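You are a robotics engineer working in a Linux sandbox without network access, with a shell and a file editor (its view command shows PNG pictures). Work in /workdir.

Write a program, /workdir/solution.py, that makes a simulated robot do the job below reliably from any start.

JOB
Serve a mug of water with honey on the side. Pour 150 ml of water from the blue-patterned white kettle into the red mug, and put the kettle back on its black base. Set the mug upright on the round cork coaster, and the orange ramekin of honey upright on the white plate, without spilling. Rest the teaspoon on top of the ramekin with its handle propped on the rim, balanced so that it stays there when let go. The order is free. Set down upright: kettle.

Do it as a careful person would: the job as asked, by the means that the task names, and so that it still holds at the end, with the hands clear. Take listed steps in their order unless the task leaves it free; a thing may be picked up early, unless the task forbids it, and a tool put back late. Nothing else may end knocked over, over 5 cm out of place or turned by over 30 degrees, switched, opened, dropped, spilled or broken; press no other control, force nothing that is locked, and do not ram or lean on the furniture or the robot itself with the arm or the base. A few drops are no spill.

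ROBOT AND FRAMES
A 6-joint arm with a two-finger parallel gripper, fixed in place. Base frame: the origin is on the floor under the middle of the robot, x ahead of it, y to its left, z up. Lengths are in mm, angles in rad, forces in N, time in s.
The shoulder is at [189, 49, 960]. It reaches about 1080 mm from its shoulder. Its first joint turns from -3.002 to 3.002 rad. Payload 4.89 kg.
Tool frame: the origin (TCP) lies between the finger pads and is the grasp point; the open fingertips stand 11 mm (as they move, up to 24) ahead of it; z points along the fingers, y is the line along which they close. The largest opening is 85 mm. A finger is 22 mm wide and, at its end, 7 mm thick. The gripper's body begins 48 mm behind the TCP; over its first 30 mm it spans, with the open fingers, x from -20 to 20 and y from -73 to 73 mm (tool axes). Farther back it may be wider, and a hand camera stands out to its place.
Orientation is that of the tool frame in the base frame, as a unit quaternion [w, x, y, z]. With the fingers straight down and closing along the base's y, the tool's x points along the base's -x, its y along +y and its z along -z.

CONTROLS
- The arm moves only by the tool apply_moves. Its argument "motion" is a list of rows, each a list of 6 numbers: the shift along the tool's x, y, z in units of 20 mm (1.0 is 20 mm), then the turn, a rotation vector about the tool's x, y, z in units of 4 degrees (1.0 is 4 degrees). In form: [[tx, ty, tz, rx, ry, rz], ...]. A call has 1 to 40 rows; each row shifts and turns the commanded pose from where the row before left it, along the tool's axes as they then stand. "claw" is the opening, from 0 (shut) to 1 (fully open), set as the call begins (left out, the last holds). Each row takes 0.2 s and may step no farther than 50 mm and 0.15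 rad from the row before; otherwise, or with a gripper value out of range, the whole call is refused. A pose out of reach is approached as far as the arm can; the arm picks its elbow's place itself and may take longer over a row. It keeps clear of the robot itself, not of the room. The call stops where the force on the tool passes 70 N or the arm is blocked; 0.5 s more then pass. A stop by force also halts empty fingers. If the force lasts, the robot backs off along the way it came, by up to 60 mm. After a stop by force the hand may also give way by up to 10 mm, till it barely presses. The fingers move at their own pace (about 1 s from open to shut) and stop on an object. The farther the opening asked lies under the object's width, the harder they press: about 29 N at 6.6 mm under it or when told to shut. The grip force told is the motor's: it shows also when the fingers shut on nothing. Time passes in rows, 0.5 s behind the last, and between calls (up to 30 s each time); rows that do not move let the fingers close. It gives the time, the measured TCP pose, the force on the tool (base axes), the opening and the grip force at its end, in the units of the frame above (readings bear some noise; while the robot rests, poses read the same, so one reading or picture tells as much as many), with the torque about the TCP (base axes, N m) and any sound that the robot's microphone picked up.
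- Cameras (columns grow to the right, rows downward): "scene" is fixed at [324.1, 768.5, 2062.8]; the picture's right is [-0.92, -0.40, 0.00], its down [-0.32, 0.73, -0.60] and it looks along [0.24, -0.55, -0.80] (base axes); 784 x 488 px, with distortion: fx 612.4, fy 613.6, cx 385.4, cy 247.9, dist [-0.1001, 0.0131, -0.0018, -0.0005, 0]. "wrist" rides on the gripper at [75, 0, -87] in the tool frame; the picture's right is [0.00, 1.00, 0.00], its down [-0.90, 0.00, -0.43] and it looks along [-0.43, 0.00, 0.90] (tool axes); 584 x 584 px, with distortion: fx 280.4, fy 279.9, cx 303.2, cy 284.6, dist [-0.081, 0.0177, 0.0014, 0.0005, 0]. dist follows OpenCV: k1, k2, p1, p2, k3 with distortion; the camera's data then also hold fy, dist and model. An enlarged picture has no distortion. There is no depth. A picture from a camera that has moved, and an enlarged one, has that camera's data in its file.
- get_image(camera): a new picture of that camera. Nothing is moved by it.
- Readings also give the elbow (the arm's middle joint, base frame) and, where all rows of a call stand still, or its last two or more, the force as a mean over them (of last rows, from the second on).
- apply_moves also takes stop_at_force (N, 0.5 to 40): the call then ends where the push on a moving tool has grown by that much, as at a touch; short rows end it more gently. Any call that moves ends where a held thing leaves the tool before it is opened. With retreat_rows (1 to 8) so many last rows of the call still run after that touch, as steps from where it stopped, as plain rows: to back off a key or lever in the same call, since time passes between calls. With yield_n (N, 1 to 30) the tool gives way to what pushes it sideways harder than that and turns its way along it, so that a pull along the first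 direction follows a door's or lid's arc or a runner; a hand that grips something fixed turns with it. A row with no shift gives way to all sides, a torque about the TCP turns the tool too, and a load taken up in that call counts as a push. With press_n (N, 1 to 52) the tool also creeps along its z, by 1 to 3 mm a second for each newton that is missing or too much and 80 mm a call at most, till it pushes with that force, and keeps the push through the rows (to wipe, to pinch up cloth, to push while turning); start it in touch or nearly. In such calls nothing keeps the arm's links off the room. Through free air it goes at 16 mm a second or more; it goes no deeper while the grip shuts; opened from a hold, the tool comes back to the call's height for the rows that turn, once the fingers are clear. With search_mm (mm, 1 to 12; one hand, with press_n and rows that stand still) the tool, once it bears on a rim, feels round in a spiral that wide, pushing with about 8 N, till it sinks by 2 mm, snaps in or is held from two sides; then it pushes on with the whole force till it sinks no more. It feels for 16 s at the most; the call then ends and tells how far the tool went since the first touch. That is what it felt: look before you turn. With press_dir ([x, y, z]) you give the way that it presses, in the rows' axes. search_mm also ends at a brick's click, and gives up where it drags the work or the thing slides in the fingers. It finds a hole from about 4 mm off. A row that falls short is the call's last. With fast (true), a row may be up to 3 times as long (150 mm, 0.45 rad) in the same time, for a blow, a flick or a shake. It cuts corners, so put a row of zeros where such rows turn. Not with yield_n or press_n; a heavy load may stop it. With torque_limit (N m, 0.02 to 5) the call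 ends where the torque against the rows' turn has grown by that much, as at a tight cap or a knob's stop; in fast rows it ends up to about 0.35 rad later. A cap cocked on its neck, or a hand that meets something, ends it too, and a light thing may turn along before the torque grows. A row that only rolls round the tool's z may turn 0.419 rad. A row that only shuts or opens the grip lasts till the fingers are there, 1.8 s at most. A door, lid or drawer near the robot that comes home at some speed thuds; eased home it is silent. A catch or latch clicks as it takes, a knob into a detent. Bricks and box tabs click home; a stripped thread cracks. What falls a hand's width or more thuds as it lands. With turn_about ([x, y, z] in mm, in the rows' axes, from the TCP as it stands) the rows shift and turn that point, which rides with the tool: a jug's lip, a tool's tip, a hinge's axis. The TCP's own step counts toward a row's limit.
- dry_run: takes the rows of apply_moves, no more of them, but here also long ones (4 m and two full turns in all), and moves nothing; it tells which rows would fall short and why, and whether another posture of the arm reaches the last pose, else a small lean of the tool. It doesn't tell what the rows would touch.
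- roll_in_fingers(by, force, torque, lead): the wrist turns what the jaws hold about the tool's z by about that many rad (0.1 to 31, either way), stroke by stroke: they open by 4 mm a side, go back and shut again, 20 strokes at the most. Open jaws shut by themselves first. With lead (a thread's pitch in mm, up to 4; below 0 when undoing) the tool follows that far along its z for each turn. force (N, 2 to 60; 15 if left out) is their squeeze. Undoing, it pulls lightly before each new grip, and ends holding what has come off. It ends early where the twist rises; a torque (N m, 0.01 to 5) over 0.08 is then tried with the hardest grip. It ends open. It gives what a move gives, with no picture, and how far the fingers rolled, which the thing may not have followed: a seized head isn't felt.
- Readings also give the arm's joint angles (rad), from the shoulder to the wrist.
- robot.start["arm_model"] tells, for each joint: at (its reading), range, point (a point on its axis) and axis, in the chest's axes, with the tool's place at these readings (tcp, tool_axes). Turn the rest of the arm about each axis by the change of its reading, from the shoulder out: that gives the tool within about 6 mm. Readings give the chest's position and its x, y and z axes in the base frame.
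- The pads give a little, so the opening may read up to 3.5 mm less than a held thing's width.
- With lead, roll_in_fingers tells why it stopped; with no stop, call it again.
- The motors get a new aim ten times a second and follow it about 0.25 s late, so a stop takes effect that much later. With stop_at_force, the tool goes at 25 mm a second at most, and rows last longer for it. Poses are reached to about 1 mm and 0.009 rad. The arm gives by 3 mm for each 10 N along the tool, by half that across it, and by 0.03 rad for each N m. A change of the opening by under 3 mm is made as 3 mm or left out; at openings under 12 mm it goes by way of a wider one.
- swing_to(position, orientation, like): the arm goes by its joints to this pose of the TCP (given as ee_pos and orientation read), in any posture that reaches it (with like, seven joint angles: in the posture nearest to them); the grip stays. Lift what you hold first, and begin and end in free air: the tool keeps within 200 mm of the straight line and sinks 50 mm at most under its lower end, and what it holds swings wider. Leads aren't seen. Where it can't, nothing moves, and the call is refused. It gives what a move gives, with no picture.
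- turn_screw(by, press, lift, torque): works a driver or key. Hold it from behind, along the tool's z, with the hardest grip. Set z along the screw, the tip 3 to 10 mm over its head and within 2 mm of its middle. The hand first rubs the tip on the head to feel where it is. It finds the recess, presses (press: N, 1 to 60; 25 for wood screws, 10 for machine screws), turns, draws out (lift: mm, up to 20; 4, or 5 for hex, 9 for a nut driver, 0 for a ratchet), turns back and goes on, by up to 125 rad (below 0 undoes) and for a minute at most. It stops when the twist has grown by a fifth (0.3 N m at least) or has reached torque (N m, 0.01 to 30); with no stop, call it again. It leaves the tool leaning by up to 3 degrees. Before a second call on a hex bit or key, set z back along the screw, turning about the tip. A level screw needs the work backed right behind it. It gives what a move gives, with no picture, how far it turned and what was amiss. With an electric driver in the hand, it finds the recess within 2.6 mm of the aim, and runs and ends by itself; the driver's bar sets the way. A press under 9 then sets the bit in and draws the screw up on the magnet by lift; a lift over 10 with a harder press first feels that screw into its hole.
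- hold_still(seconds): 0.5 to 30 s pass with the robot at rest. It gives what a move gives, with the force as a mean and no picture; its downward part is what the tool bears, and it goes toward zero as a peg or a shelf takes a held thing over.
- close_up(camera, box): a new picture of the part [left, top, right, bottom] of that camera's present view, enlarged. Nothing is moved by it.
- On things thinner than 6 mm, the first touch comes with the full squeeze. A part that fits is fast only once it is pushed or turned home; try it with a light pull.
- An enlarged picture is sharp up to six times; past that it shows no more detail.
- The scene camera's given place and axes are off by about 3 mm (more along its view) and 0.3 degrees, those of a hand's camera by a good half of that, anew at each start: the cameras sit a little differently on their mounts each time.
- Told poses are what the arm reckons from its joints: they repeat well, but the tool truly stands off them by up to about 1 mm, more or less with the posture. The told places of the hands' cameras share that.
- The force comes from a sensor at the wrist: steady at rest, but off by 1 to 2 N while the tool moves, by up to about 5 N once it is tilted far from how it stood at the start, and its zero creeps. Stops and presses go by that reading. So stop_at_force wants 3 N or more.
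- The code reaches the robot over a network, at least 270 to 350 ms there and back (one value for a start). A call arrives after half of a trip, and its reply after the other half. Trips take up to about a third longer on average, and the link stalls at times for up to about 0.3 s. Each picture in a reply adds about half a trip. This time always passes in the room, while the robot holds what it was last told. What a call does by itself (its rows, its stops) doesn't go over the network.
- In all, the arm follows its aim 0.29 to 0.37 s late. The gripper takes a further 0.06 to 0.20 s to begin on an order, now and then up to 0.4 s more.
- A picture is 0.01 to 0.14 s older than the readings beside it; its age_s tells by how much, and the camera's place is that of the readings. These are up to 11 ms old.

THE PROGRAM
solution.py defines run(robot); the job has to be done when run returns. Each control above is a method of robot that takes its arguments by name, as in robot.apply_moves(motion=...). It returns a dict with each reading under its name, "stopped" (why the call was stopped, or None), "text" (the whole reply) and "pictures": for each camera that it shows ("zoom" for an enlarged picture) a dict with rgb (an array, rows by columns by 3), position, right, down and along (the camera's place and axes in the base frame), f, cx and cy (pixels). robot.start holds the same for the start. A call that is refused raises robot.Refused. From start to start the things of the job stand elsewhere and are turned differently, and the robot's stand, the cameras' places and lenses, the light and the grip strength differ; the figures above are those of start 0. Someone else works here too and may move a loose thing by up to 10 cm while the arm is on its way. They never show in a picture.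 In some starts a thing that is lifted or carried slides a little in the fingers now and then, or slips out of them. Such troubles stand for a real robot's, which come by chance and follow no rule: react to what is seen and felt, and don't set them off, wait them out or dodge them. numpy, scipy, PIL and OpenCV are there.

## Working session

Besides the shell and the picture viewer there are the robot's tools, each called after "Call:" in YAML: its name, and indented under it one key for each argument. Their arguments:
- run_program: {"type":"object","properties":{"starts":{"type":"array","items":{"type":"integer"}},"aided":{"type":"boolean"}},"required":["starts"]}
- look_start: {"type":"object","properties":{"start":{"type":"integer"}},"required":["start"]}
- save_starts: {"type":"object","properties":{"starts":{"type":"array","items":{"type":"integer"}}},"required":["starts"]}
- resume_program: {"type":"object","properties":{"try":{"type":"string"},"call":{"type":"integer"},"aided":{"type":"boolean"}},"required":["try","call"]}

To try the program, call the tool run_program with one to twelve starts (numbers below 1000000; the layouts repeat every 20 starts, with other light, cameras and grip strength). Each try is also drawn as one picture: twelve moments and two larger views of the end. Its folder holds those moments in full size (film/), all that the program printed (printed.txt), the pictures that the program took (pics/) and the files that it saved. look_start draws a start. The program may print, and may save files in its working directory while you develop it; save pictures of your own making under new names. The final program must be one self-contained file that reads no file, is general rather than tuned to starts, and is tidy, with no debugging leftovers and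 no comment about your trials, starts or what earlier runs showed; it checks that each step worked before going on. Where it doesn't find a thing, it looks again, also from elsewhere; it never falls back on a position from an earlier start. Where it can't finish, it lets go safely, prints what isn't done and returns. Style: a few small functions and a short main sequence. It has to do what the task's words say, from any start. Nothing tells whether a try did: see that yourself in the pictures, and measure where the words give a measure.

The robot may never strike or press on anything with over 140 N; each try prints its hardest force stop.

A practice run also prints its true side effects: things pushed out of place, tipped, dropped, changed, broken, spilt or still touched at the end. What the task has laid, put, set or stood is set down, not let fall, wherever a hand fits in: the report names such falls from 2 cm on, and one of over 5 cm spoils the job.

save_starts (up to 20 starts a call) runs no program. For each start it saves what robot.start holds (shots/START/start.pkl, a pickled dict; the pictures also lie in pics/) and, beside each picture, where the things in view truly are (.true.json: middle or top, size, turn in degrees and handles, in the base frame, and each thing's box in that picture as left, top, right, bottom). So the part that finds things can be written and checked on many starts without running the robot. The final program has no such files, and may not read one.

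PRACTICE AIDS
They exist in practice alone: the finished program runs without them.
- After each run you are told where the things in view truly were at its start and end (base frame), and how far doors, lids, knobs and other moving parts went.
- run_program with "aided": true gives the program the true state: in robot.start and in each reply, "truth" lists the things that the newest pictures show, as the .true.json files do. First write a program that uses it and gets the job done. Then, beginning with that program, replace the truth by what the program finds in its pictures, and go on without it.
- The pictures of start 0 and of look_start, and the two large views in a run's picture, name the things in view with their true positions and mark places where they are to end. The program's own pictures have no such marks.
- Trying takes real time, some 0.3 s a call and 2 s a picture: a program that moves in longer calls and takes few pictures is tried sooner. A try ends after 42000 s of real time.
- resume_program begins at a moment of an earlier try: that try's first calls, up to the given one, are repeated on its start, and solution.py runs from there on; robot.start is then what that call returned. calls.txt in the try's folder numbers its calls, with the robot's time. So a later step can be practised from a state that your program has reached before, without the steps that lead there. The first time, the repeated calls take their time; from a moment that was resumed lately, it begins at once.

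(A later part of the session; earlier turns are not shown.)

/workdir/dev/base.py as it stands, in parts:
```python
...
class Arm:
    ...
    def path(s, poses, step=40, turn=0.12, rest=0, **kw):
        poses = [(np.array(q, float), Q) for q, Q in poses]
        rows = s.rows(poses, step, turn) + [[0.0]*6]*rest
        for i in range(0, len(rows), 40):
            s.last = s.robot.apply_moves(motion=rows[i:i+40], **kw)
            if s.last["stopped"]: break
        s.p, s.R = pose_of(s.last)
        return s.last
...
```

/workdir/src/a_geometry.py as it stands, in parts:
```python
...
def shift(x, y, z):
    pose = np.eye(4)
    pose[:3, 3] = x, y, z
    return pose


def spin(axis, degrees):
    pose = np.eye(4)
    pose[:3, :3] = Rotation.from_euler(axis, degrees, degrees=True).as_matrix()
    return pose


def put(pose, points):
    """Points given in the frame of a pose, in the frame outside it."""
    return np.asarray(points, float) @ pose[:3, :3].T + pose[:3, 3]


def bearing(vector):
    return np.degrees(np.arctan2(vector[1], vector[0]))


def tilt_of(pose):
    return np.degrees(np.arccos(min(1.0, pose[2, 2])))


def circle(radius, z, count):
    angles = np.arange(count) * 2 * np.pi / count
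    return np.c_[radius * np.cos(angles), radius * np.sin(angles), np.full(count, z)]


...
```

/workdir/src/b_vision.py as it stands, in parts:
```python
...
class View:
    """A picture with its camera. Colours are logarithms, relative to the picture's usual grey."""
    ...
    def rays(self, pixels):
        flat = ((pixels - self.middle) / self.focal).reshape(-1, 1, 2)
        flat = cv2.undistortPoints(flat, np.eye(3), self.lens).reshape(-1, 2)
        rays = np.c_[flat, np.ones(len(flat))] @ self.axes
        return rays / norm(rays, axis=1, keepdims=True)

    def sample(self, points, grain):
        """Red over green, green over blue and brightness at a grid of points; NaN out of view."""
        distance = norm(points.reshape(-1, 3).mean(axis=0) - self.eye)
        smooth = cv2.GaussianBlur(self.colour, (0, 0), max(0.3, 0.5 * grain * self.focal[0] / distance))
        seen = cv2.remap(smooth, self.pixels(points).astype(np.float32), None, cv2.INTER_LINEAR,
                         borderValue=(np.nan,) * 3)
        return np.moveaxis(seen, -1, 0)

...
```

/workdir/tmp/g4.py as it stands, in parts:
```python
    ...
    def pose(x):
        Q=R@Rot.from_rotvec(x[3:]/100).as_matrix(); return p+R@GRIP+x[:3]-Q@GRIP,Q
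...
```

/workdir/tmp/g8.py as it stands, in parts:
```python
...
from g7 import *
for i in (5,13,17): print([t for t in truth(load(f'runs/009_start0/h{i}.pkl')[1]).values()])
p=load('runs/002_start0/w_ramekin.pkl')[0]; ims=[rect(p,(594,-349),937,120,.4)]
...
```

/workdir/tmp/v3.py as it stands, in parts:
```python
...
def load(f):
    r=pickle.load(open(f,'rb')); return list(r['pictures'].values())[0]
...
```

View /workdir/start0/pics/000_scene.png

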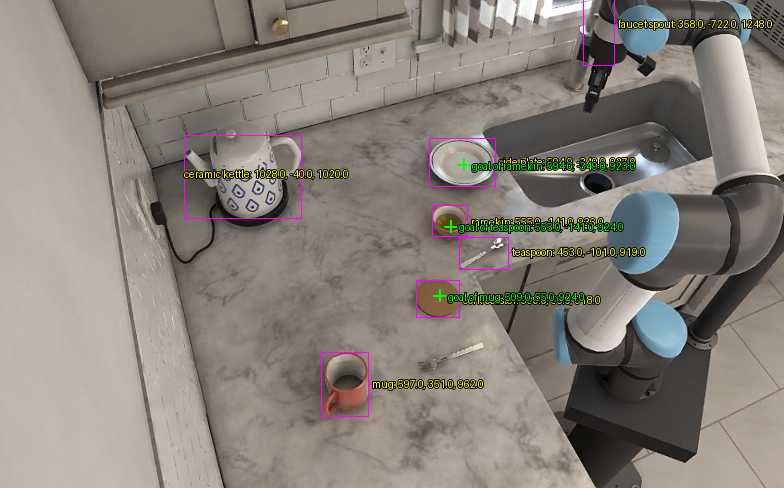

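```bash
cd /workdir && cat dev/e8.py && cat tmp/g1.py tmp/g7.py tmp/v1.py tmp/v3.py && cat runs/009_start0/printed.txt | head -120
```

```text
def run(robot):
    np.set_printoptions(suppress=True, precision=1)
    a = Arm(robot); kin = Kin(robot.start); T = truth(robot.start); sc = robot.start["pictures"]["scene"]
    beta = D(37); u = heading(beta); t = heading(beta - np.pi/2)
    K = np.array(T["ceramic kettle"]["centre"]) + 6.5*u; K[2] = 0
    M = np.array(T["mug"]["centre"]) - 19.5*heading(D(T["mug"]["yaw"])); M[2] = 0
    n = [0]; state = {}
    def show(tag, pic=False, s=1):
        r = robot.hold_still(seconds=s); p, R = pose_of(r); roll = np.degrees(np.arctan2(R[2, 0], -R[2, 1]))
        print(tag, r["time"], "roll %.2f pitch %.1f" % (roll, np.degrees(np.arcsin(R[2, 2]))), r["mean force"], r["ft_torque"], r["finger_gap"], r["finger_force"], [l for l in r["text"].split("\n") if "sound" in l or "hear" in l or "hardest" in l])
        if pic:
            r2 = robot.get_image(camera="wrist"); pickle.dump(r2, open(f"h{n[0]}.pkl", "wb")); n[0] += 1; k = truth(r2).get("ceramic kettle")
            if k:
                c, h = np.array(k["centre"]), np.array(k["handles"][0]); v = c - h; uu = heading(np.arctan2(v[1], v[0])); tt = np.cross(uu, UP)
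                if uu @ np.cross(UP, R[:, 2]) < 0: uu, tt = -uu, -tt
                th = -np.arctan2(v[2], v @ uu) - np.arctan2(26, 119.1); d = turn(-tt, -th) @ (p - h)
                state.update(phi=roll - np.degrees(th), s=d @ uu - 125.6, z=d[2] + 1046, d=d @ tt, th=np.degrees(th))
                print("      tilt %.1f/%d" % (np.degrees(th), k["tilt"]), "dyaw %.1f" % np.degrees(np.arcsin(uu @ R[:, 2])), {k: round(float(v), 1) for k, v in state.items()})
        return r["mean force"][2]
    a.go([560, -50, 1130], down(0), claw=42/85)
    q = q6(a.last); q[3] -= np.pi/2; q[4] = -0.5; q[5] = 0.8
    swing(a, kin, q)
    def at(s, z, d, roll): return K + s*u + z*UP + d*t, side(beta, D(roll))
    S, Z, DD, PHI = -117.5, 1005, -10, 48
    a.path([at(S, 1130, -100, PHI), at(S, Z, -50, PHI)])
    a.go(*at(S, Z, DD, PHI), step=10); show("in", True)
    a.claw(0, 8); show("shut", True)
    a.go(*at(S, Z + 12, DD, PHI), step=3); show("up12", True)
    a.go(*at(S, Z + 30, DD, PHI), step=4); show("up30", True)
    def held(lip, beta, th):
        u = heading(beta); t = heading(beta - np.pi/2); Q = turn(-t, th)
        return np.array(lip) + Q @ ((state["s"] - 125)*u + (state["z"] - 1099)*UP + state["d"]*t), side(beta, D(state["phi"]) + th)
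    a.go(*held(K + 125*u + 1140*UP, beta, 0), step=6, turn=0.04); show("level", True)
    if abs(state["th"]) > 12:
        a.go(*held(K + 125*u + 1140*UP, beta, 0), step=6, turn=0.04); show("level2", True)
        if abs(state["th"]) > 12: return
    a.go(*held(K + 125*u + 1220*UP, beta, 0), step=15)
    beta = D(80); u = heading(beta)
    a.path([held(K + [-90, 100, 1225], D(50), 0), held(M - 12*u + 1225*UP, beta, 0)], step=20, turn=0.05)
    def lip(th): return M - 12*u + UP*(915 + max(108, 168*np.cos(th) - 48*np.sin(th) + 50, 93 + 15 + 28*np.tan(D(75) - th)))
    show(0, True)
    for ths in ((10, 20, 30), (40, 45), (50, 55), (60,)):
        a.path([held(lip(D(t)), beta, D(t)) for t in ths], step=15, turn=0.05); w0 = show(ths[-1], True)
    th = 60; total = 0
    while th < 90 and total < 1.2:
        th += 2
        a.go(*held(lip(D(th)), beta, D(th)), step=10, turn=0.03)
        w1 = show(th, th % 4 == 0, 0.5); w = show(th); zoom_at(a, sc, "scene", M + 1030*UP, 100)
        total = w - w0
        if w - w1 > 0.06:
            for i in range(8):
                w1, w = w, show(th); total = w - w0
                if total > 1.3 or w - w1 < 0.02: break
    a.path([held(lip(D(t)), beta, D(t)) for t in (th-5, 60)], step=15, turn=0.05); show(60, True, 2)
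    for ths in ((50, 45), (40, 30), (20, 10, 0)):
        a.path([held(lip(D(t)), beta, D(t)) for t in ths], step=15, turn=0.05); show(ths[-1], True)
    zoom_at(a, sc, "scene", M + 1010*UP, 100)
import sys; sys.path.insert(0,'dev')
from base import *
def load(f):
    r=pickle.load(open(f,'rb')); return list(r['pictures'].values())[0], r
def rect(pic,c,z,half,res=0.25):
    g=np.arange(-half,half,res); X,Y=np.meshgrid(c[0]+g,c[1]-g)
    uv=project(pic,np.stack([X,Y,np.full_like(X,z)],-1)).astype(np.float32)
    return cv2.remap(pic['rgb'],uv[...,0],uv[...,1],cv2.INTER_LINEAR)
def circ(c,r,z,n=90):
    a=np.linspace(0,2*np.pi,n); return np.c_[c[0]+r*np.cos(a),c[1]+r*np.sin(a),np.full(n,z)]
def draw(img,pic,P,col=(0,255,0),k=1):
    uv=project(pic,P)*k+(k-1)/2
    for p in uv: cv2.circle(img,(int(round(p[0])),int(round(p[1]))),1,col,-1)
if __name__=='__main__':
    R='runs/002_start0/'
    p,r=load(R+'wz_ramekin.pkl'); print(p['position'],p['rgb'].shape)
    ims=[rect(p,(555,-141),956,60,.2)]
    p2,_=load(R+'z_ram.pkl'); ims.append(rect(p2,(555,-141),956,60,.2))
    p3,_=load(R+'wz_teaspoon.pkl'); ims.append(rect(p3,(453,-101),919,90,.3))
    cv2.imwrite('tmp/m.png',np.hstack(ims)[...,::-1])
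    cv2.imwrite('tmp/m2.png',np.vstack([p2['rgb'],load(R+'z_tea.pkl')[0]['rgb']])[...,::-1])
import sys,json; sys.path.insert(0,'dev'); sys.path.insert(0,'tmp')
from g1 import *
from scipy.optimize import least_squares
np.set_printoptions(suppress=True,precision=2,linewidth=200)
def jpic(f):
    j=json.load(open(f+'.json')); j=j.get('camera',j) if isinstance(j.get('camera'),dict) else j
    p={k:(np.array(v) if isinstance(v,list) else v) for k,v in j.items()}; p['rgb']=cv2.imread(f+'.png')[...,::-1].copy(); return p
def samp(pic,P):
    uv=project(pic,P).astype(np.float32); return cv2.remap(pic['rgb'].astype(np.float32),uv[...,0],uv[...,1],cv2.INTER_LINEAR)
def ring(pic,c,z,rs,n=72):
    a=np.arange(n)*2*np.pi/n; return samp(pic,np.stack([c[0]+rs[None]*np.cos(a)[:,None],c[1]+rs[None]*np.sin(a)[:,None],np.full((n,len(rs)),z)],-1)),a
def rimfit(pic,c,z):
    c=np.array(c,float)
    for _ in range(4):
        rs=np.arange(26,44,.1); S,a=ring(pic,c,z,rs); f=np.log((S[...,0]+4)/(S[...,1]+4))
        r=rs[np.argmax(f>0.35,1)]; P=np.c_[c[0]+r*np.cos(a),c[1]+r*np.sin(a)]
        s=least_squares(lambda x:np.linalg.norm(P-x[:2],axis=1)-x[2],[*c,36],loss='cauchy',f_scale=.3); c=s.x[:2]
    return s.x
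if __name__=='__main__':
    print(open('runs/009_start0/pics/112_zoom.json').read()[:500])
    ims=[]
    for p in (load('runs/002_start0/wz_mug.pkl')[0],load('runs/002_start0/z_mug.pkl')[0],jpic('runs/009_start0/pics/112_zoom'),jpic('runs/009_start0/pics/095_zoom')):
        x=rimfit(p,(594,332),1008); print(x,p['position'])
        far=np.arctan2(*(x[:2]-p['position'][:2])[::-1]); A,Z=np.meshgrid(far+D(np.arange(-70,70,.33)),np.arange(1008,908,-.2))
        im=samp(p,np.stack([x[0]+x[2]*np.cos(A),x[1]+x[2]*np.sin(A),Z],-1)).astype(np.uint8)
        for d in range(0,100,10): cv2.line(im,(0,d*5),(15,d*5),(0,255,0)); cv2.putText(im,str(d),(18,d*5+4),0,.4,(0,255,0))
        ims.append(im)
    cv2.imwrite('tmp/m.png',np.hstack(ims)[...,::-1])
import pickle,json,time,sys
exec(open('src/a_geometry.py').read()+open('src/b_vision.py').read())
np.set_printoptions(suppress=True,precision=1,linewidth=200)
NAME={'mug':'mug','ramekin':'ramekin','coaster':'cork coaster','plate':'side plate','spoon':'teaspoon'}
def true_place(T,k):
    t=T[NAME[k]]; c=np.array(t['centre']); c[2]=t['foot_top_z'][0]
    if k=='mug': c[:2]-=19.5*np.array([np.cos(np.radians(t['yaw'])),np.sin(np.radians(t['yaw']))])
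    return c
if __name__=='__main__':
  for i in range(20):
    s=pickle.load(open(f'shots/{i}/start.pkl','rb')); T={t['name']:t for t in json.load(open(f'shots/{i}/pics/000_scene.true.json'))['things']}
    v=View(s['pictures']['scene']); out=[]; t0=time.time()
    for k in ('mug','ramekin','coaster','plate'):
        p,s0=best_circle(v,k,np.array([680,0,915.]),480,2); p,sc=best_circle(v,k,p,5,.5); out.append('%s %s %.2f %.2f'%(k,(p-true_place(T,k))[:2],s0,sc))
    print(i,' | '.join(out),'%.1fs'%(time.time()-t0))
exec(open('tmp/v1.py').read().split("if __name__")[0]); exec(open('src/c_spoon.py').read())
def load(f):
    r=pickle.load(open(f,'rb')); return list(r['pictures'].values())[0]
def test(v,near,reach,truth):
    t0=time.time(); T,s0=best_spoon(v,near,reach,1.5,np.arange(0,360,3)); T,s1=best_spoon(v,T[:3,3],4,.5,bearing(T[:,0])+np.arange(-4,4.1,.5))
    return '%s %.1f  %.2f %.2f  %.1fs'%((T[:2,3]-truth[:2]),(bearing(T[:,0])-truth[2]+180)%360-180,s0,s1,time.time()-t0)
if __name__=='__main__':
  for f in ('wz_teaspoon','w_teaspoon','z_tea','z_ram','w_ramekin'):
    print(f,test(View(load(f'runs/002_start0/{f}.pkl')),np.array([470,-90,915.]),130,np.array([453,-101,237])))
  for f in ('w_mug','wz_mug','w_over','z_mug','z_cer'):
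    print(f,test(View(load(f'runs/002_start0/{f}.pkl')),np.array([500,230,915.]),130,np.array([431,177,45])))
  for i in range(20):
    s=pickle.load(open(f'shots/{i}/start.pkl','rb')); T={t['name']:t for t in json.load(open(f'shots/{i}/pics/000_scene.true.json'))['things']}
    t=T['teaspoon']; print(i,test(View(s['pictures']['scene']),np.array([550,-100,915.]),300,np.array([*t['centre'][:2],t['yaw']+90])))
in 14.7 roll 47.87 pitch 0.1 [2.19, 1.95, -0.27] [-0.03, 0.02, -0.41] 41.4 0.0 []
      tilt 0.1/0 dyaw -0.2 {'phi': 47.7, 's': -117.8, 'z': 1004.7, 'd': -10.6, 'th': 0.1}
shut 20.0 roll 48.90 pitch 0.3 [5.15, 3.74, 2.28] [-0.45, 0.48, -0.36] 24.4 28.9 []
      tilt 0.1/0 dyaw 0.3 {'phi': 48.9, 's': -115.7, 'z': 1005.8, 'd': -10.0, 'th': 0.1}
up12 25.4 roll 48.98 pitch -0.1 [3.52, 2.56, -11.6] [-0.57, 0.76, -0.43] 25.5 28.8 []
      tilt 3.6/4 dyaw -0.8 {'phi': 45.3, 's': -116.3, 'z': 1005.5, 'd': -10.1, 'th': 3.6}
up30 29.7 roll 47.01 pitch -0.2 [2.91, 2.01, -12.21] [-0.63, 0.94, -0.38] 28.5 28.7 []
      tilt 10.1/10 dyaw -0.0 {'phi': 36.9, 's': -114.0, 'z': 1004.8, 'd': -10.5, 'th': 10.1}
level 34.0 roll 36.89 pitch -0.2 [2.38, 1.56, -14.55] [-0.85, 1.29, -0.36] 33.7 28.5 []
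      tilt 11.5/11 dyaw 1.2 {'phi': 25.4, 's': -111.1, 'z': 1002.0, 'd': -10.0, 'th': 11.5}
0 45.2 roll 25.41 pitch -0.2 [1.39, 2.25, -15.06] [-1.46, 0.27, -0.3] 35.5 28.7 []
      tilt 3.5/3 dyaw 3.8 {'phi': 21.9, 's': -110.7, 'z': 1001.0, 'd': -10.0, 'th': 3.5}
30 51.1 roll 51.17 pitch 0.4 [1.36, 2.51, -15.17] [-1.32, 0.26, -0.34] 35.5 28.8 []
      tilt 28.7/29 dyaw 1.5 {'phi': 22.5, 's': -110.7, 'z': 1001.3, 'd': -9.3, 'th': 28.7}
45 55.8 roll 67.31 pitch 0.1 [1.0, 2.06, -15.15] [-1.04, 0.21, -0.29] 35.5 28.7 []
      tilt 45.1/45 dyaw 1.5 {'phi': 22.3, 's': -110.6, 'z': 1001.1, 'd': -8.9, 'th': 45.1}
55 60.0 roll 77.70 pitch -0.0 [1.31, 2.04, -14.99] [-0.87, 0.12, -0.3] 34.0 28.5 []
      tilt 53.9/54 dyaw 0.7 {'phi': 23.8, 's': -110.1, 'z': 1000.7, 'd': -9.6, 'th': 53.9}
60 64.0 roll 84.39 pitch -0.1 [1.05, 2.04, -15.29] [-0.8, 0.13, -0.3] 31.1 28.4 []
      tilt 57.6/58 dyaw -0.6 {'phi': 26.8, 's': -109.2, 'z': 999.7, 'd': -10.8, 'th': 57.6}
62 67.4 roll 88.78 pitch -0.0 [1.1, 2.12, -15.0] [-0.75, 0.11, -0.3] 29.2 29.1 []
62 69.2 roll 88.78 pitch -0.0 [1.11, 2.11, -14.99] [-0.74, 0.14, -0.3] 29.2 28.9 []
64 72.4 roll 90.88 pitch 0.2 [1.29, 2.43, -15.12] [-0.74, 0.09, -0.37] 28.1 29.1 []
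      tilt 60.7/61 dyaw -0.4 {'phi': 30.2, 's': -109.3, 'z': 998.3, 'd': -11.2, 'th': 60.7}
64 74.7 roll 90.88 pitch 0.2 [1.28, 2.44, -15.16] [-0.74, 0.09, -0.37] 28.1 28.8 []
66 78.3 roll 96.28 pitch -0.1 [1.04, 2.46, -15.15] [-0.69, 0.1, -0.35] 25.9 28.9 []
66 80.2 roll 96.28 pitch -0.1 [1.05, 2.45, -15.12] [-0.7, 0.08, -0.34] 25.9 29.0 []
68 83.4 roll 98.23 pitch -0.0 [1.07, 2.21, -15.12] [-0.69, 0.1, -0.3] 25.2 28.7 []
      tilt 63.8/64 dyaw -2.0 {'phi': 34.5, 's': -108.4, 'z': 997.5, 'd': -12.2, 'th': 63.8}
68 85.7 roll 98.23 pitch -0.0 [1.08, 2.22, -15.15] [-0.69, 0.14, -0.29] 25.2 28.8 []
70 89.3 roll 104.36 pitch -0.1 [1.09, 2.16, -15.19] [-0.64, 0.02, -0.3] 22.9 28.8 []
70 91.2 roll 104.36 pitch -0.1 [1.11, 2.17, -15.19] [-0.64, 0.06, -0.29] 22.9 28.5 []
72 94.4 roll 106.56 pitch 0.2 [1.15, 2.39, -15.37] [-0.58, 0.1, -0.32] 22.6 28.9 []
      tilt 68.6/68 dyaw -1.1 {'phi': 38.0, 's': -108.0, 'z': 996.1, 'd': -11.8, 'th': 68.6}
72 96.7 roll 106.56 pitch 0.2 [1.14, 2.4, -15.34] [-0.58, 0.08, -0.32] 22.6 29.0 []
74 100.6 roll 112.25 pitch 0.2 [1.06, 2.24, -14.97] [-0.47, 0.0, -0.34] 21.8 28.6 []
74 102.4 roll 112.25 pitch 0.2 [1.07, 2.25, -14.86] [-0.46, 0.03, -0.28] 21.8 29.2 []
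74 104.8 roll 112.25 pitch 0.2 [1.03, 2.25, -14.77] [-0.46, 0.01, -0.3] 21.8 28.6 []
74 106.6 roll 112.25 pitch 0.2 [1.02, 2.24, -14.75] [-0.46, 0.02, -0.27] 21.8 28.8 []
76 109.5 roll 113.75 pitch -0.0 [1.03, 2.27, -14.67] [-0.43, 0.03, -0.29] 21.8 28.6 []
      tilt 74.8/75 dyaw -0.3 {'phi': 38.9, 's': -108.2, 'z': 995.9, 'd': -11.1, 'th': 74.8}
76 111.8 roll 113.75 pitch -0.0 [1.05, 2.24, -14.63] [-0.42, 0.0, -0.33] 21.8 28.5 []
78 115.0 roll 116.82 pitch 0.1 [1.11, 2.35, -14.23] [-0.35, 0.05, -0.28] 21.5 28.3 []
78 116.9 roll 116.82 pitch 0.1 [1.08, 2.31, -14.08] [-0.34, 0.02, -0.3] 21.5 28.8 []
78 119.2 roll 116.82 pitch 0.1 [1.04, 2.28, -13.98] [-0.34, 0.04, -0.29] 21.5 29.2 []
60 124.7 roll 99.11 pitch 0.2 [1.06, 2.64, -13.78] [-0.72, 0.12, -0.35] 21.5 28.9 []
      tilt 59.6/60 dyaw -0.9 {'phi': 39.5, 's': -108.4, 'z': 996.4, 'd': -11.1, 'th': 59.6}
45 129.5 roll 84.12 pitch 0.2 [0.94, 2.49, -13.62] [-0.98, 0.15, -0.34] 21.8 28.8 []
      tilt 46.2/46 dyaw 0.1 {'phi': 37.9, 's': -108.2, 'z': 995.3, 'd': -10.9, 'th': 46.2}
30 134.2 roll 67.66 pitch -0.2 [1.22, 2.22, -13.45] [-0.98, 0.17, -0.24] 27.8 29.1 []
      tilt 44.5/44 dyaw 0.5 {'phi': 23.2, 's': -105.4, 'z': 994.1, 'd': -10.9, 'th': 44.5}
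0 141.0 roll 23.12 pitch -0.0 [1.25, 2.27, -13.59] [-1.25, 0.3, -0.28] 31.8 29.0 []
      tilt 9.5/10 dyaw 1.4 {'phi': 13.6, 's': -104.2, 'z': 993.6, 'd': -11.2, 'th': 9.5}
```

```bash
cd /workdir && ls shots/0 shots/0/pics && cat shots/0/pics/*scene*.true.json | head -c 3500; echo; python3 -c "
import pickle
s=pickle.load(open('shots/0/start.pkl','rb'))
print({k:(v if k not in ('pictures',) else list(v)) for k,v in s.items()})
"; cat runs/009_start0/calls.txt | head -50
```

```text
shots/0:
pics
start.pkl

shots/0/pics:
000_scene.json
000_scene.png
000_scene.true.json
000_wrist.json
000_wrist.png
000_wrist.true.json
{"time_s": 0.0, "things": [{"name": "ceramic kettle", "centre": [1028.0, -40.0, 1020.0], "size": [261.0, 154.0, 178.0], "yaw": -143.0, "tilt": 0, "foot_top_z": [931.0, 1109.0], "handles": [[934.0, -111.0, 1046.0]], "box": [184, 135, 301, 218]}, {"name": "mug", "centre": [597.0, 351.0, 962.0], "size": [119.0, 80.0, 93.0], "yaw": 81.0, "tilt": 0, "foot_top_z": [915.0, 1008.0], "handles": [[606.0, 402.0, 968.0]], "box": [321, 352, 368, 416]}, {"name": "cork coaster", "centre": [509.0, 55.0, 918.0], "size": [96.0, 96.0, 6.0], "yaw": 27.0, "tilt": 0, "foot_top_z": [915.0, 921.0], "box": [416, 280, 459, 317]}, {"name": "ramekin", "centre": [555.0, -141.0, 936.0], "size": [84.0, 80.0, 41.0], "yaw": -142.0, "tilt": 0, "foot_top_z": [915.0, 956.0], "box": [432, 205, 467, 236]}, {"name": "side plate", "centre": [594.0, -349.0, 927.0], "size": [170.0, 170.0, 24.0], "yaw": 59.0, "tilt": 0, "foot_top_z": [915.0, 939.0], "box": [429, 138, 495, 186]}, {"name": "teaspoon", "centre": [453.0, -101.0, 919.0], "size": [27.0, 140.0, 8.0], "yaw": 147.0, "tilt": 0, "foot_top_z": [915.0, 923.0], "box": [459, 237, 508, 269]}, {"name": "faucet spout", "centre": [358.0, -722.0, 1248.0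], "handles": [[324.0, -652.0, 1190.0]], "moves": "turns", "axis": [0.0, 0.0, 1.0], "pivot": [397.0, -805.0, 0.0], "now": 0.0, "shut_open": [-35.0, 70.0], "box": [583, -13, 614, 65]}]}
{'stopped': None, 'text': 'time: 0.0\nee_pos: [330.5, -339.2, 1244.3]\norientation: [0.0, 0.0, 1.0, 0.0]\nforce: [0.0, 0.0, 0.0]\nft_torque: [0.0, 0.0, 0.0]\nfinger_gap: 85.1\nfinger_force: 0.0\njoint angles: [-1.211, -0.152, 0.0, 1.449, 1.295, 1.571, -1.211]\nelbow: [44.0, 63.0, 1380.0]\nchest position: [0.0, -0.1, 960.0]\nchest axes: [[1.0, 0.0, 0.0], [0.0, 1.0, 0.0], [0.0, 0.0, 1.0]]', 'time': 0.0, 'ee_pos': [330.5, -339.2, 1244.3], 'orientation': [0.0, 0.0, 1.0, 0.0], 'force': [0.0, 0.0, 0.0], 'ft_torque': [0.0, 0.0, 0.0], 'finger_gap': 85.1, 'finger_force': 0.0, 'joint angles': [-1.211, -0.152, 0.0, 1.449, 1.295, 1.571, -1.211], 'elbow': [44.0, 63.0, 1380.0], 'chest position': [0.0, -0.1, 960.0], 'chest axes': [[1.0, 0.0, 0.0], [0.0, 1.0, 0.0], [0.0, 0.0, 1.0]], 'pictures': ['scene', 'wrist'], 'arm_model': {'at': [-1.21126, -0.15202, 0.0, 1.44827, 1.29538, 1.5708, -1.21056], 'range': [[-2.96706, 2.96706], [-1.65806, 1.95477], [0.0, 0.0], [0.03491, 2.86234], [-1.15192, 4.76475], [-2.96706, 2.96706], [-3.05433, 3.05433]], 'point': [[60.0, 0.0, 0.0], [189.2, 48.5, 0.0], [189.2, 48.5, 0.0], [43.9, 62.7, 420.1], [176.6, -290.5, 526.4], [295.5, -245.8, 526.4], [330.7, -339.4, 426.3]], 'axis': [[0.0, 0.0, 1.0], [0.9361, 0.3518, 0.0], [0.0, 0.0, 0.0], [0.9361, 0.3518, 0.0], [-0.9361, -0.3518, 0.0], [-0.3518, 0.9361, 0.0008], [-0.0004, 0.0007, -1.0]], 'slides': [False, False, False, False, False, False, False], 'tcp': [330.6, -339.3, 284.3], 'tool_axes': [[-1.0, 0.0008, 0.0004], [0.0008, 1.0, 0.0007], [-0.0004, 0.0007, -1.0]]}}
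1 2.9 s apply_moves
2 6.4 s swing_to
3 11.1 s apply_moves
4 12.9 s apply_moves
5 14.7 s hold_still
6 15.0 s get_image
7 18.2 s apply_moves
8 20.0 s hold_still
9 20.3 s get_image
10 23.5 s apply_moves
11 25.4 s hold_still
12 25.7 s get_image
13 27.9 s apply_moves
14 29.7 s hold_still
15 30.0 s get_image
16 32.2 s apply_moves
17 34.0 s hold_still
18 34.4 s get_image
19 36.8 s apply_moves
20 43.4 s apply_moves
21 45.2 s hold_still
22 45.5 s get_image
23 49.3 s apply_moves
24 51.1 s hold_still
25 51.4 s get_image
26 54.0 s apply_moves
27 55.8 s hold_still
28 56.2 s get_image
29 58.2 s apply_moves
30 60.0 s hold_still
31 60.4 s get_image
32 62.1 s apply_moves
33 64.0 s hold_still
34 64.3 s get_image
35 66.1 s apply_moves
36 67.4 s hold_still
37 69.2 s hold_still
38 69.5 s close_up
39 71.1 s apply_moves
40 72.4 s hold_still
41 72.7 s get_image
42 74.7 s hold_still
43 75.0 s close_up
44 77.0 s apply_moves
45 78.3 s hold_still
46 80.2 s hold_still
47 80.5 s close_up
48 82.1 s apply_moves
49 83.4 s hold_still
50 83.7 s get_image
```

```bash
cd /workdir && cat > tmp/lay.py <<'EOF'
import pickle,json,numpy as np,cv2
NAME={'mug':'mug','ramekin':'ramekin','coaster':'cork coaster','plate':'side plate','spoon':'teaspoon','kettle':'ceramic kettle'}
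def hd(a): return np.array([np.cos(np.radians(a)),np.sin(np.radians(a)),0])
def layout(i):
    T={}
    for c in ('wrist','scene'):
        T.update({t['name']:t for t in json.load(open(f'shots/{i}/pics/000_{c}.true.json'))['things']})
    out={}
    for k,n in NAME.items():
        t=T[n]; c=np.array(t['centre']); c[2]=t['foot_top_z'][0]; yaw=t['yaw']
        if k=='mug': c-=19.5*hd(yaw)
        if k=='kettle': yaw+=180; c+=6.5*hd(yaw)
        if k=='spoon': yaw+=90
        out[k]=(c,yaw)
    return out
if __name__=='__main__':
    ims=[]
    for i in range(20):
        L=layout(i); im=np.full((400,360,3),255,np.uint8); px=lambda p:(int(180-p[1]*.3),int(390-p[0]*.28))
        K=L['kettle'][0]; e1,e2=hd(45),hd(-45)
        for a,b in (((230,-900),(230,212)),((230,212),(-900,212)),((-407,-415),(-407,-900)),((-407,-415),(-900,-415)),((-640,-300),(-640,100))):
            cv2.line(im,px(K+a[0]*e1+a[1]*e2),px(K+b[0]*e1+b[1]*e2),(0,0,0))
        for k,(c,y) in L.items():
            r={'mug':40,'ramekin':42,'coaster':48,'plate':85,'spoon':0,'kettle':80}[k]; col={'mug':(0,0,255),'ramekin':(0,140,255),'coaster':(50,100,150),'plate':(150,150,150),'spoon':(0,0,0),'kettle':(255,0,0)}[k]
            cv2.circle(im,px(c),int(r*.29),col,2)
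            if k in('mug','kettle'): cv2.line(im,px(c),px(c+hd(y)*(79 if k=='mug' else 125)),col,2)
            if k=='spoon': cv2.line(im,px(c-70*hd(y)),px(c+70*hd(y)),col,2); cv2.circle(im,px(c+50*hd(y)),4,col,-1)
        cv2.line(im,px(K-280*e1-650*e2),px(K-280*e1-500*e2),(0,160,0),2)
        cv2.circle(im,px((60,0)),8,(0,0,0),-1); cv2.putText(im,str(i),(5,20),0,.7,(0,0,0),2); ims.append(im)
    cv2.imwrite('tmp/m.png',np.vstack([np.hstack(ims[i:i+5]) for i in range(0,20,5)]))
EOF
python3 tmp/lay.py
```

```text
(no output)
```

View /workdir/tmp/m.png

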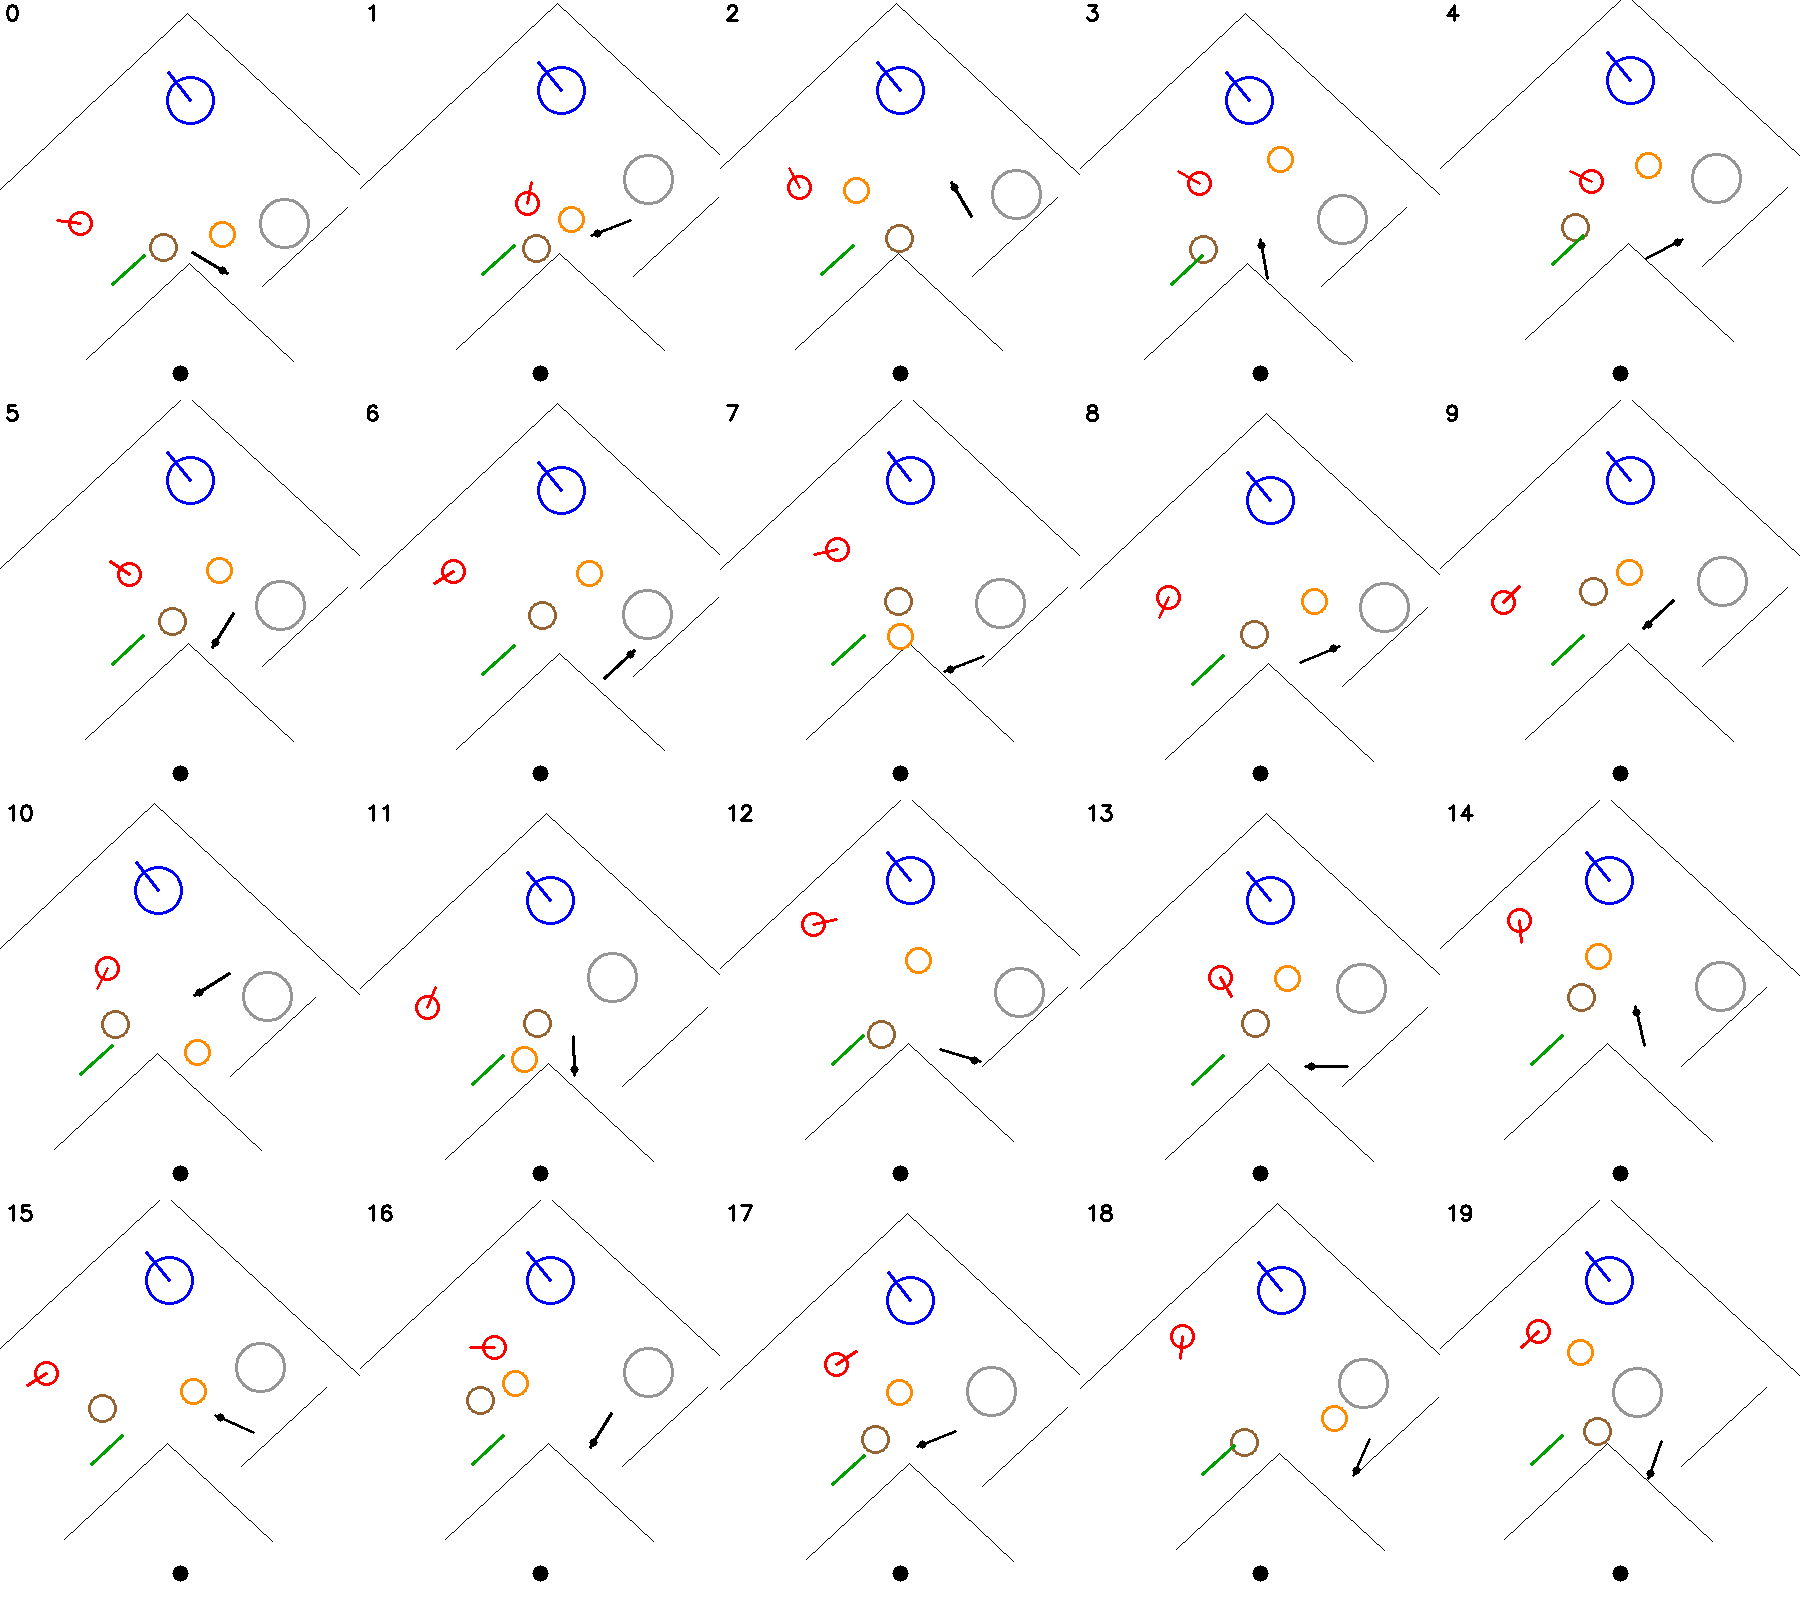

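```bash
cd /workdir && cat > tmp/p1.py <<'EOF'
import sys; sys.path.insert(0,'dev'); sys.path.insert(0,'tmp')
from g1 import *
ims=[]
for i in (5,7,9,14,15,17):
    p,r=load(f'runs/009_start0/h{i}.pkl'); im=p['rgb'].copy()
    U,V=np.meshgrid(np.arange(584),np.arange(584)); d=rays(p,np.c_[U.ravel(),V.ravel()]); dep=np.degrees(np.arcsin(-d[:,2]/np.linalg.norm(d,axis=1))).reshape(584,584)
    for a,c in ((30,(0,0,255)),(45,(0,255,0)),(60,(255,0,0))): im[np.abs(dep-a)<.12]=c
    cv2.putText(im,f'h{i}',(5,25),0,.8,(255,255,0),2); ims.append(im)
cv2.imwrite('tmp/m.png',np.vstack([np.hstack(ims[:3]),np.hstack(ims[3:])])[...,::-1])
EOF
python3 tmp/p1.py
```

```text
(no output)
```

View /workdir/tmp/m.png

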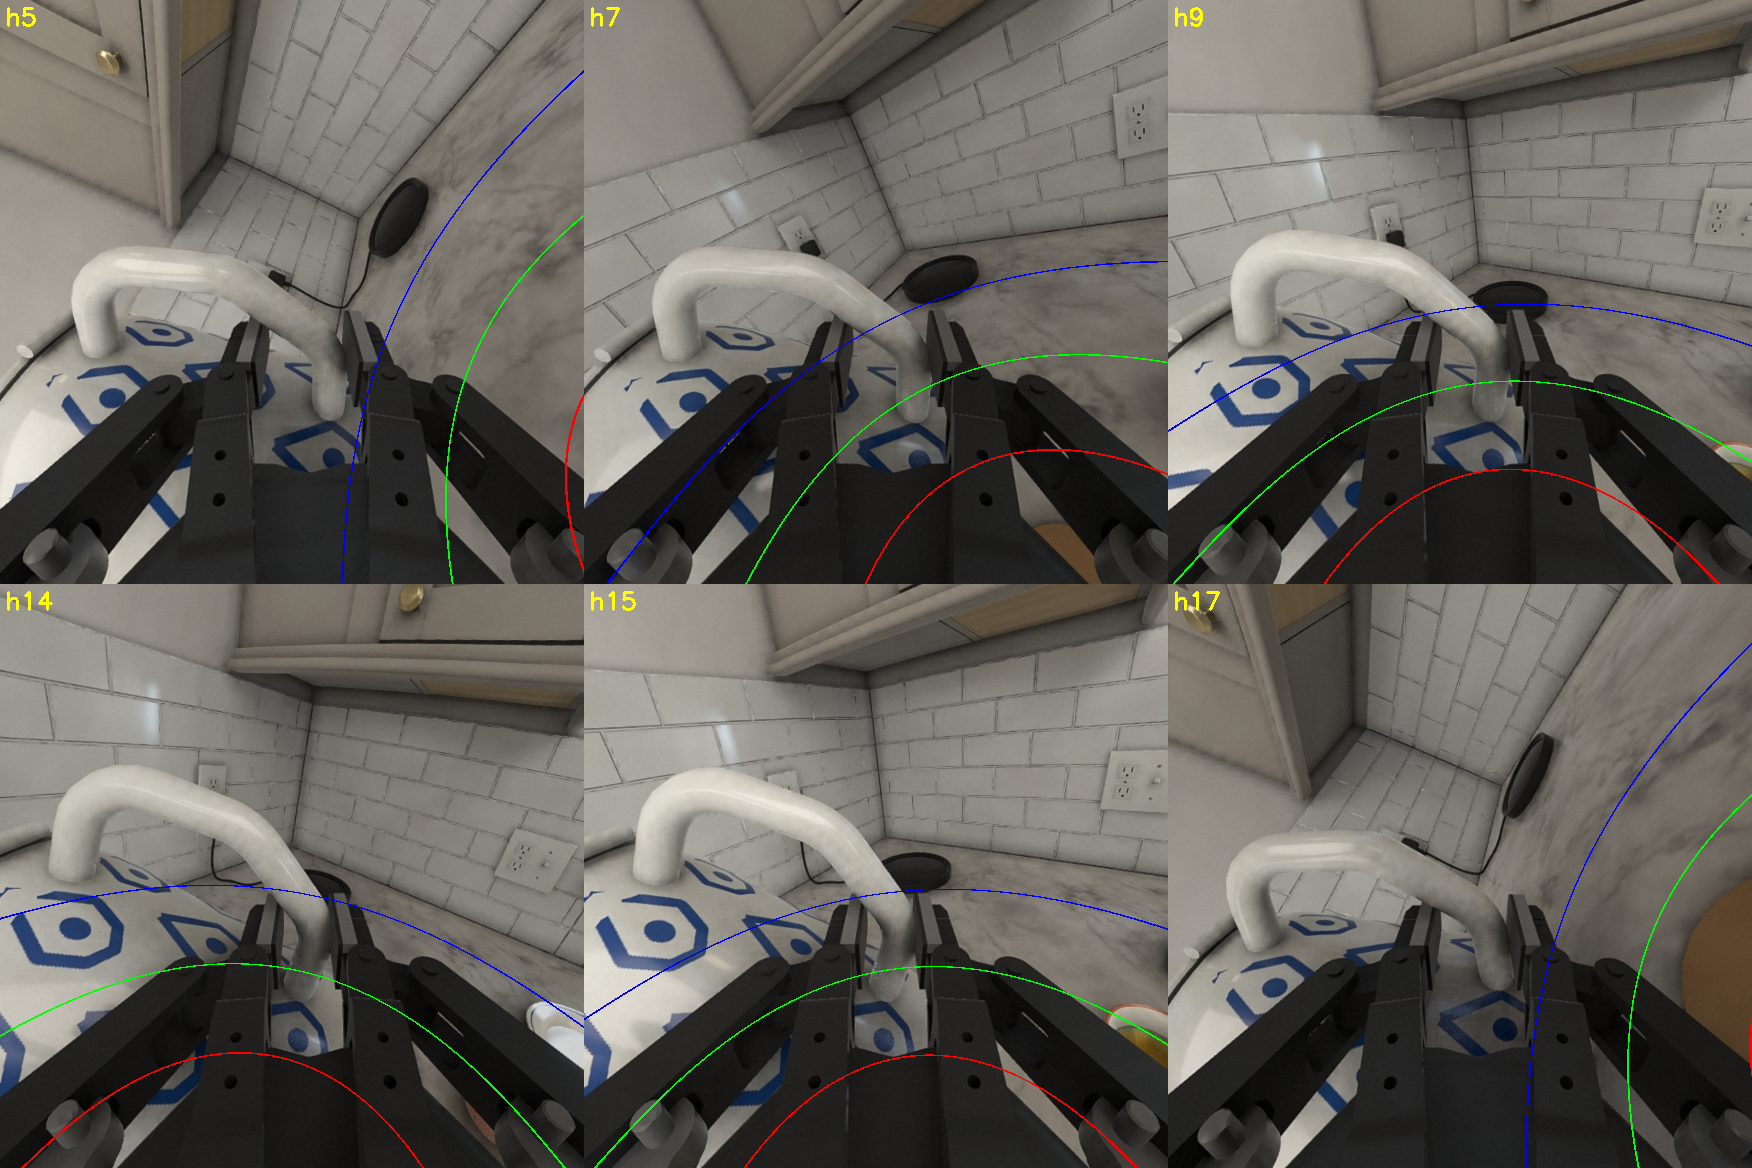

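```bash
cd /workdir && cat > src/d_kettle_vision.py <<'EOF'


# The kettle is a cone with three rows of ten blue diamonds. Its handle's middle line, as (x, z):
HANDLE = np.array([(-94, 160), (-109, 155), (-123, 133), (-127, 107), (-122, 84), (-113, 64), (-97, 53)])
DIAMOND = np.array([26.9j, 13.9 + 2j, 8.5 - 10.6j, -15.2j])
SPOUT = np.array([125, 0, 168])


def blue_rays(view):
    """Rays to some of the deep blue pixels."""
    rg, gb, light = np.moveaxis(cv2.GaussianBlur(view.colour, (0, 0), 0.7), -1, 0)
    rows, columns = np.nonzero((rg + gb < -0.4) & (rg < -0.12) & (light > -2))
    pixels = np.c_[columns, rows][np.random.default_rng(0).permutation(len(rows))[:500]]
    return view.rays(pixels) if len(pixels) > 30 else np.zeros((0, 3))


def off_pattern(kettle, eye, rays):
    """How far each ray misses the blue pattern of a kettle in this pose."""
    start, rays = put(inv(kettle), eye), rays @ kettle[:3, :3]
    radius, slope = 81.1 - 0.075 * start[2], -0.075 * rays[:, 2]
    a = rays[:, 0] ** 2 + rays[:, 1] ** 2 - slope ** 2
    b = rays[:, :2] @ start[:2] - radius * slope
    c = start[:2] @ start[:2] - radius ** 2
    x, y, z = (start + rays * ((-b - np.sqrt(np.maximum(b * b - a * c, 0))) / a)[:, None]).T
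    around = np.degrees(np.arctan2(y, x))
    spot = 1.27 * np.abs((around + [[0], [18], [0]]) % 36 - 18) + 1j * (z - [[41], [89.1], [137.2]])
    miss = np.abs(spot)
    for corner, side in zip(DIAMOND, np.diff(DIAMOND)):
        miss = np.minimum(miss, np.abs(spot - corner - side * np.clip(((spot - corner) / side).real, 0, 1)))
    facing = np.clip(-(x * rays[:, 0] + y * rays[:, 1]) / np.hypot(x, y), 0.3, 1)
    return miss.min(axis=0) * facing + np.maximum(np.hypot(x, y) - 81.1 + 0.075 * z, 0)


def best_kettle(view, guesses):
    """The kettle's pose, fitted from the best of the guesses; None if the pattern is not seen."""
    rays = blue_rays(view)
    rays = rays[norm(np.cross(rays, put(guesses[0], [0, 0, 90]) - view.eye), axis=1) < 140]
    if len(rays) < 60:
        return None

    def nudged(guess, x):
        nudge = shift(*x[:3])
        nudge[:3, :3] = Rotation.from_rotvec(x[3:] / 100).as_matrix()
        return guess @ shift(0, 0, 90) @ nudge @ shift(0, 0, -90)

    fits = []
    for guess in guesses:
        x = np.zeros(6)
        for scale in (8, 3):
            fit = least_squares(lambda x: np.r_[off_pattern(nudged(guess, x), view.eye, rays), 0.3 * x], x,
                                loss="cauchy", f_scale=scale, ftol=1e-4)
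            x = fit.x
        fits.append((fit.cost, np.mean(fit.fun[:-6] < 3.5), nudged(guess, x)))
    _, share, kettle = min(fits, key=lambda fit: fit[0])
    return kettle if share > 0.85 else None


def handle_seen(view, kettle):
    """How much of the handle's outline is seen where a kettle in this pose has it."""
    line = np.insert(HANDLE, 1, 0, axis=1)
    line = put(kettle, np.concatenate([np.linspace(a, b, 4, endpoint=False) for a, b in zip(line, line[1:])]))
    across = np.cross(np.gradient(line, axis=0), line - view.eye)
    across /= norm(across, axis=1, keepdims=True)
    light = view.sample(line[:, None] + across[:, None] * np.arange(-14, 15)[:, None], 1)[2]
    slope = np.diff(np.nan_to_num(light), axis=1)
    edges = np.abs((slope / (np.abs(slope) + 0.02)).mean(axis=0))
    return np.minimum(edges[:11], edges[15:26]).max()
EOF
cat > tmp/v4.py <<'EOF'
import pickle,time,sys,json
sys.path.insert(0,'tmp')
exec(''.join(open('src/'+f).read() for f in ('a_geometry.py','b_vision.py','d_kettle_vision.py')))
np.set_printoptions(suppress=True,precision=2,linewidth=200)
def load(f):
    r=pickle.load(open(f,'rb')); return list(r['pictures'].values())[0]
TRUE=shift(1033.5,-35.7,931)@spin('z',37)
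ims=[]
for f in [f'runs/003_start0/k{z}{i}.pkl' for z in ('','z') for i in range(4)]+['runs/002_start0/z_cer.pkl']:
    p=load(f); v=View(p); t0=time.time(); ims.append(cv2.resize(p['rgb'],(400,400)))
    k=best_kettle(v,[shift(1033.5+15,-35.7-10,931)@spin('z',a) for a in (5,17,29)])
    if k is None: print(f,None,len(blue_rays(v))); continue
    print(f,v.eye,k[:3,3]-TRUE[:3,3],'%.1f %.1f'%(bearing(k[:,0]),tilt_of(k)),'%.1fs'%(time.time()-t0))
    print('   ',np.array([handle_seen(v,k@spin('z',36*j)) for j in range(10)]))
cv2.imwrite('tmp/m.png',np.vstack([np.hstack(ims[:4]),np.hstack(ims[4:8])])[...,::-1])
EOF
python3 tmp/v4.py
```

```text
runs/003_start0/k0.pkl [ 785.2  250.6 1112. ] [ 0.87 -0.36 -0.15] 0.8 0.4 0.1s
    [0.19 0.41 0.06 0.09 0.19 0.21 0.08 0.09 0.21 0.17]
runs/003_start0/k1.pkl [ 720.9   20.5 1178. ] [ 0.55  0.77 -0.01] 1.0 0.1 0.1s
    [0.15 0.75 0.07 0.08 0.22 0.08 0.23 0.16 0.18 0.19]
runs/003_start0/k2.pkl [ 774.8 -231.7 1086.8] [0.52 0.26 0.59] 36.1 0.7 0.1s
    [0.54 0.28 0.11 0.07 0.19 0.31 0.16 0.14 0.16 0.19]
runs/003_start0/k3.pkl [ 796.9 -217.9 1145.6] [-0.47  0.58  0.81] 36.8 0.4 0.1s
    [0.65 0.14 0.18 0.11 0.23 0.3  0.18 0.23 0.16 0.17]
runs/003_start0/kz0.pkl [ 785.2  250.4 1112. ] [ 1.39 -0.25  0.29] 0.9 0.5 0.1s
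    [0.17 0.41 0.07 0.12 0.19 0.29 0.07 0.12 0.11 0.14]
runs/003_start0/kz1.pkl [ 721.    20.6 1177.9] [0.43 1.14 0.71] 1.0 0.5 0.1s
    [0.2  0.69 0.14 0.12 0.23 0.16 0.13 0.11 0.08 0.2 ]
runs/003_start0/kz2.pkl [ 774.8 -231.4 1086.8] [0.05 1.27 0.98] 36.9 0.6 0.1s
    [0.57 0.25 0.09 0.21 0.2  0.55 0.13 0.22 0.16 0.19]
runs/003_start0/kz3.pkl [ 797.  -217.7 1145.7] [0.07 1.17 1.17] 36.6 0.7 0.1s
    [0.82 0.16 0.14 0.11 0.19 0.33 0.13 0.16 0.1  0.13]
runs/002_start0/z_cer.pkl [ 324.1  768.5 2062.8] [5.14 5.76 2.73] 1.3 0.4 0.1s
    [0.1  0.55 0.1  0.12 0.06 0.23 0.05 0.2  0.27 0.15]
```

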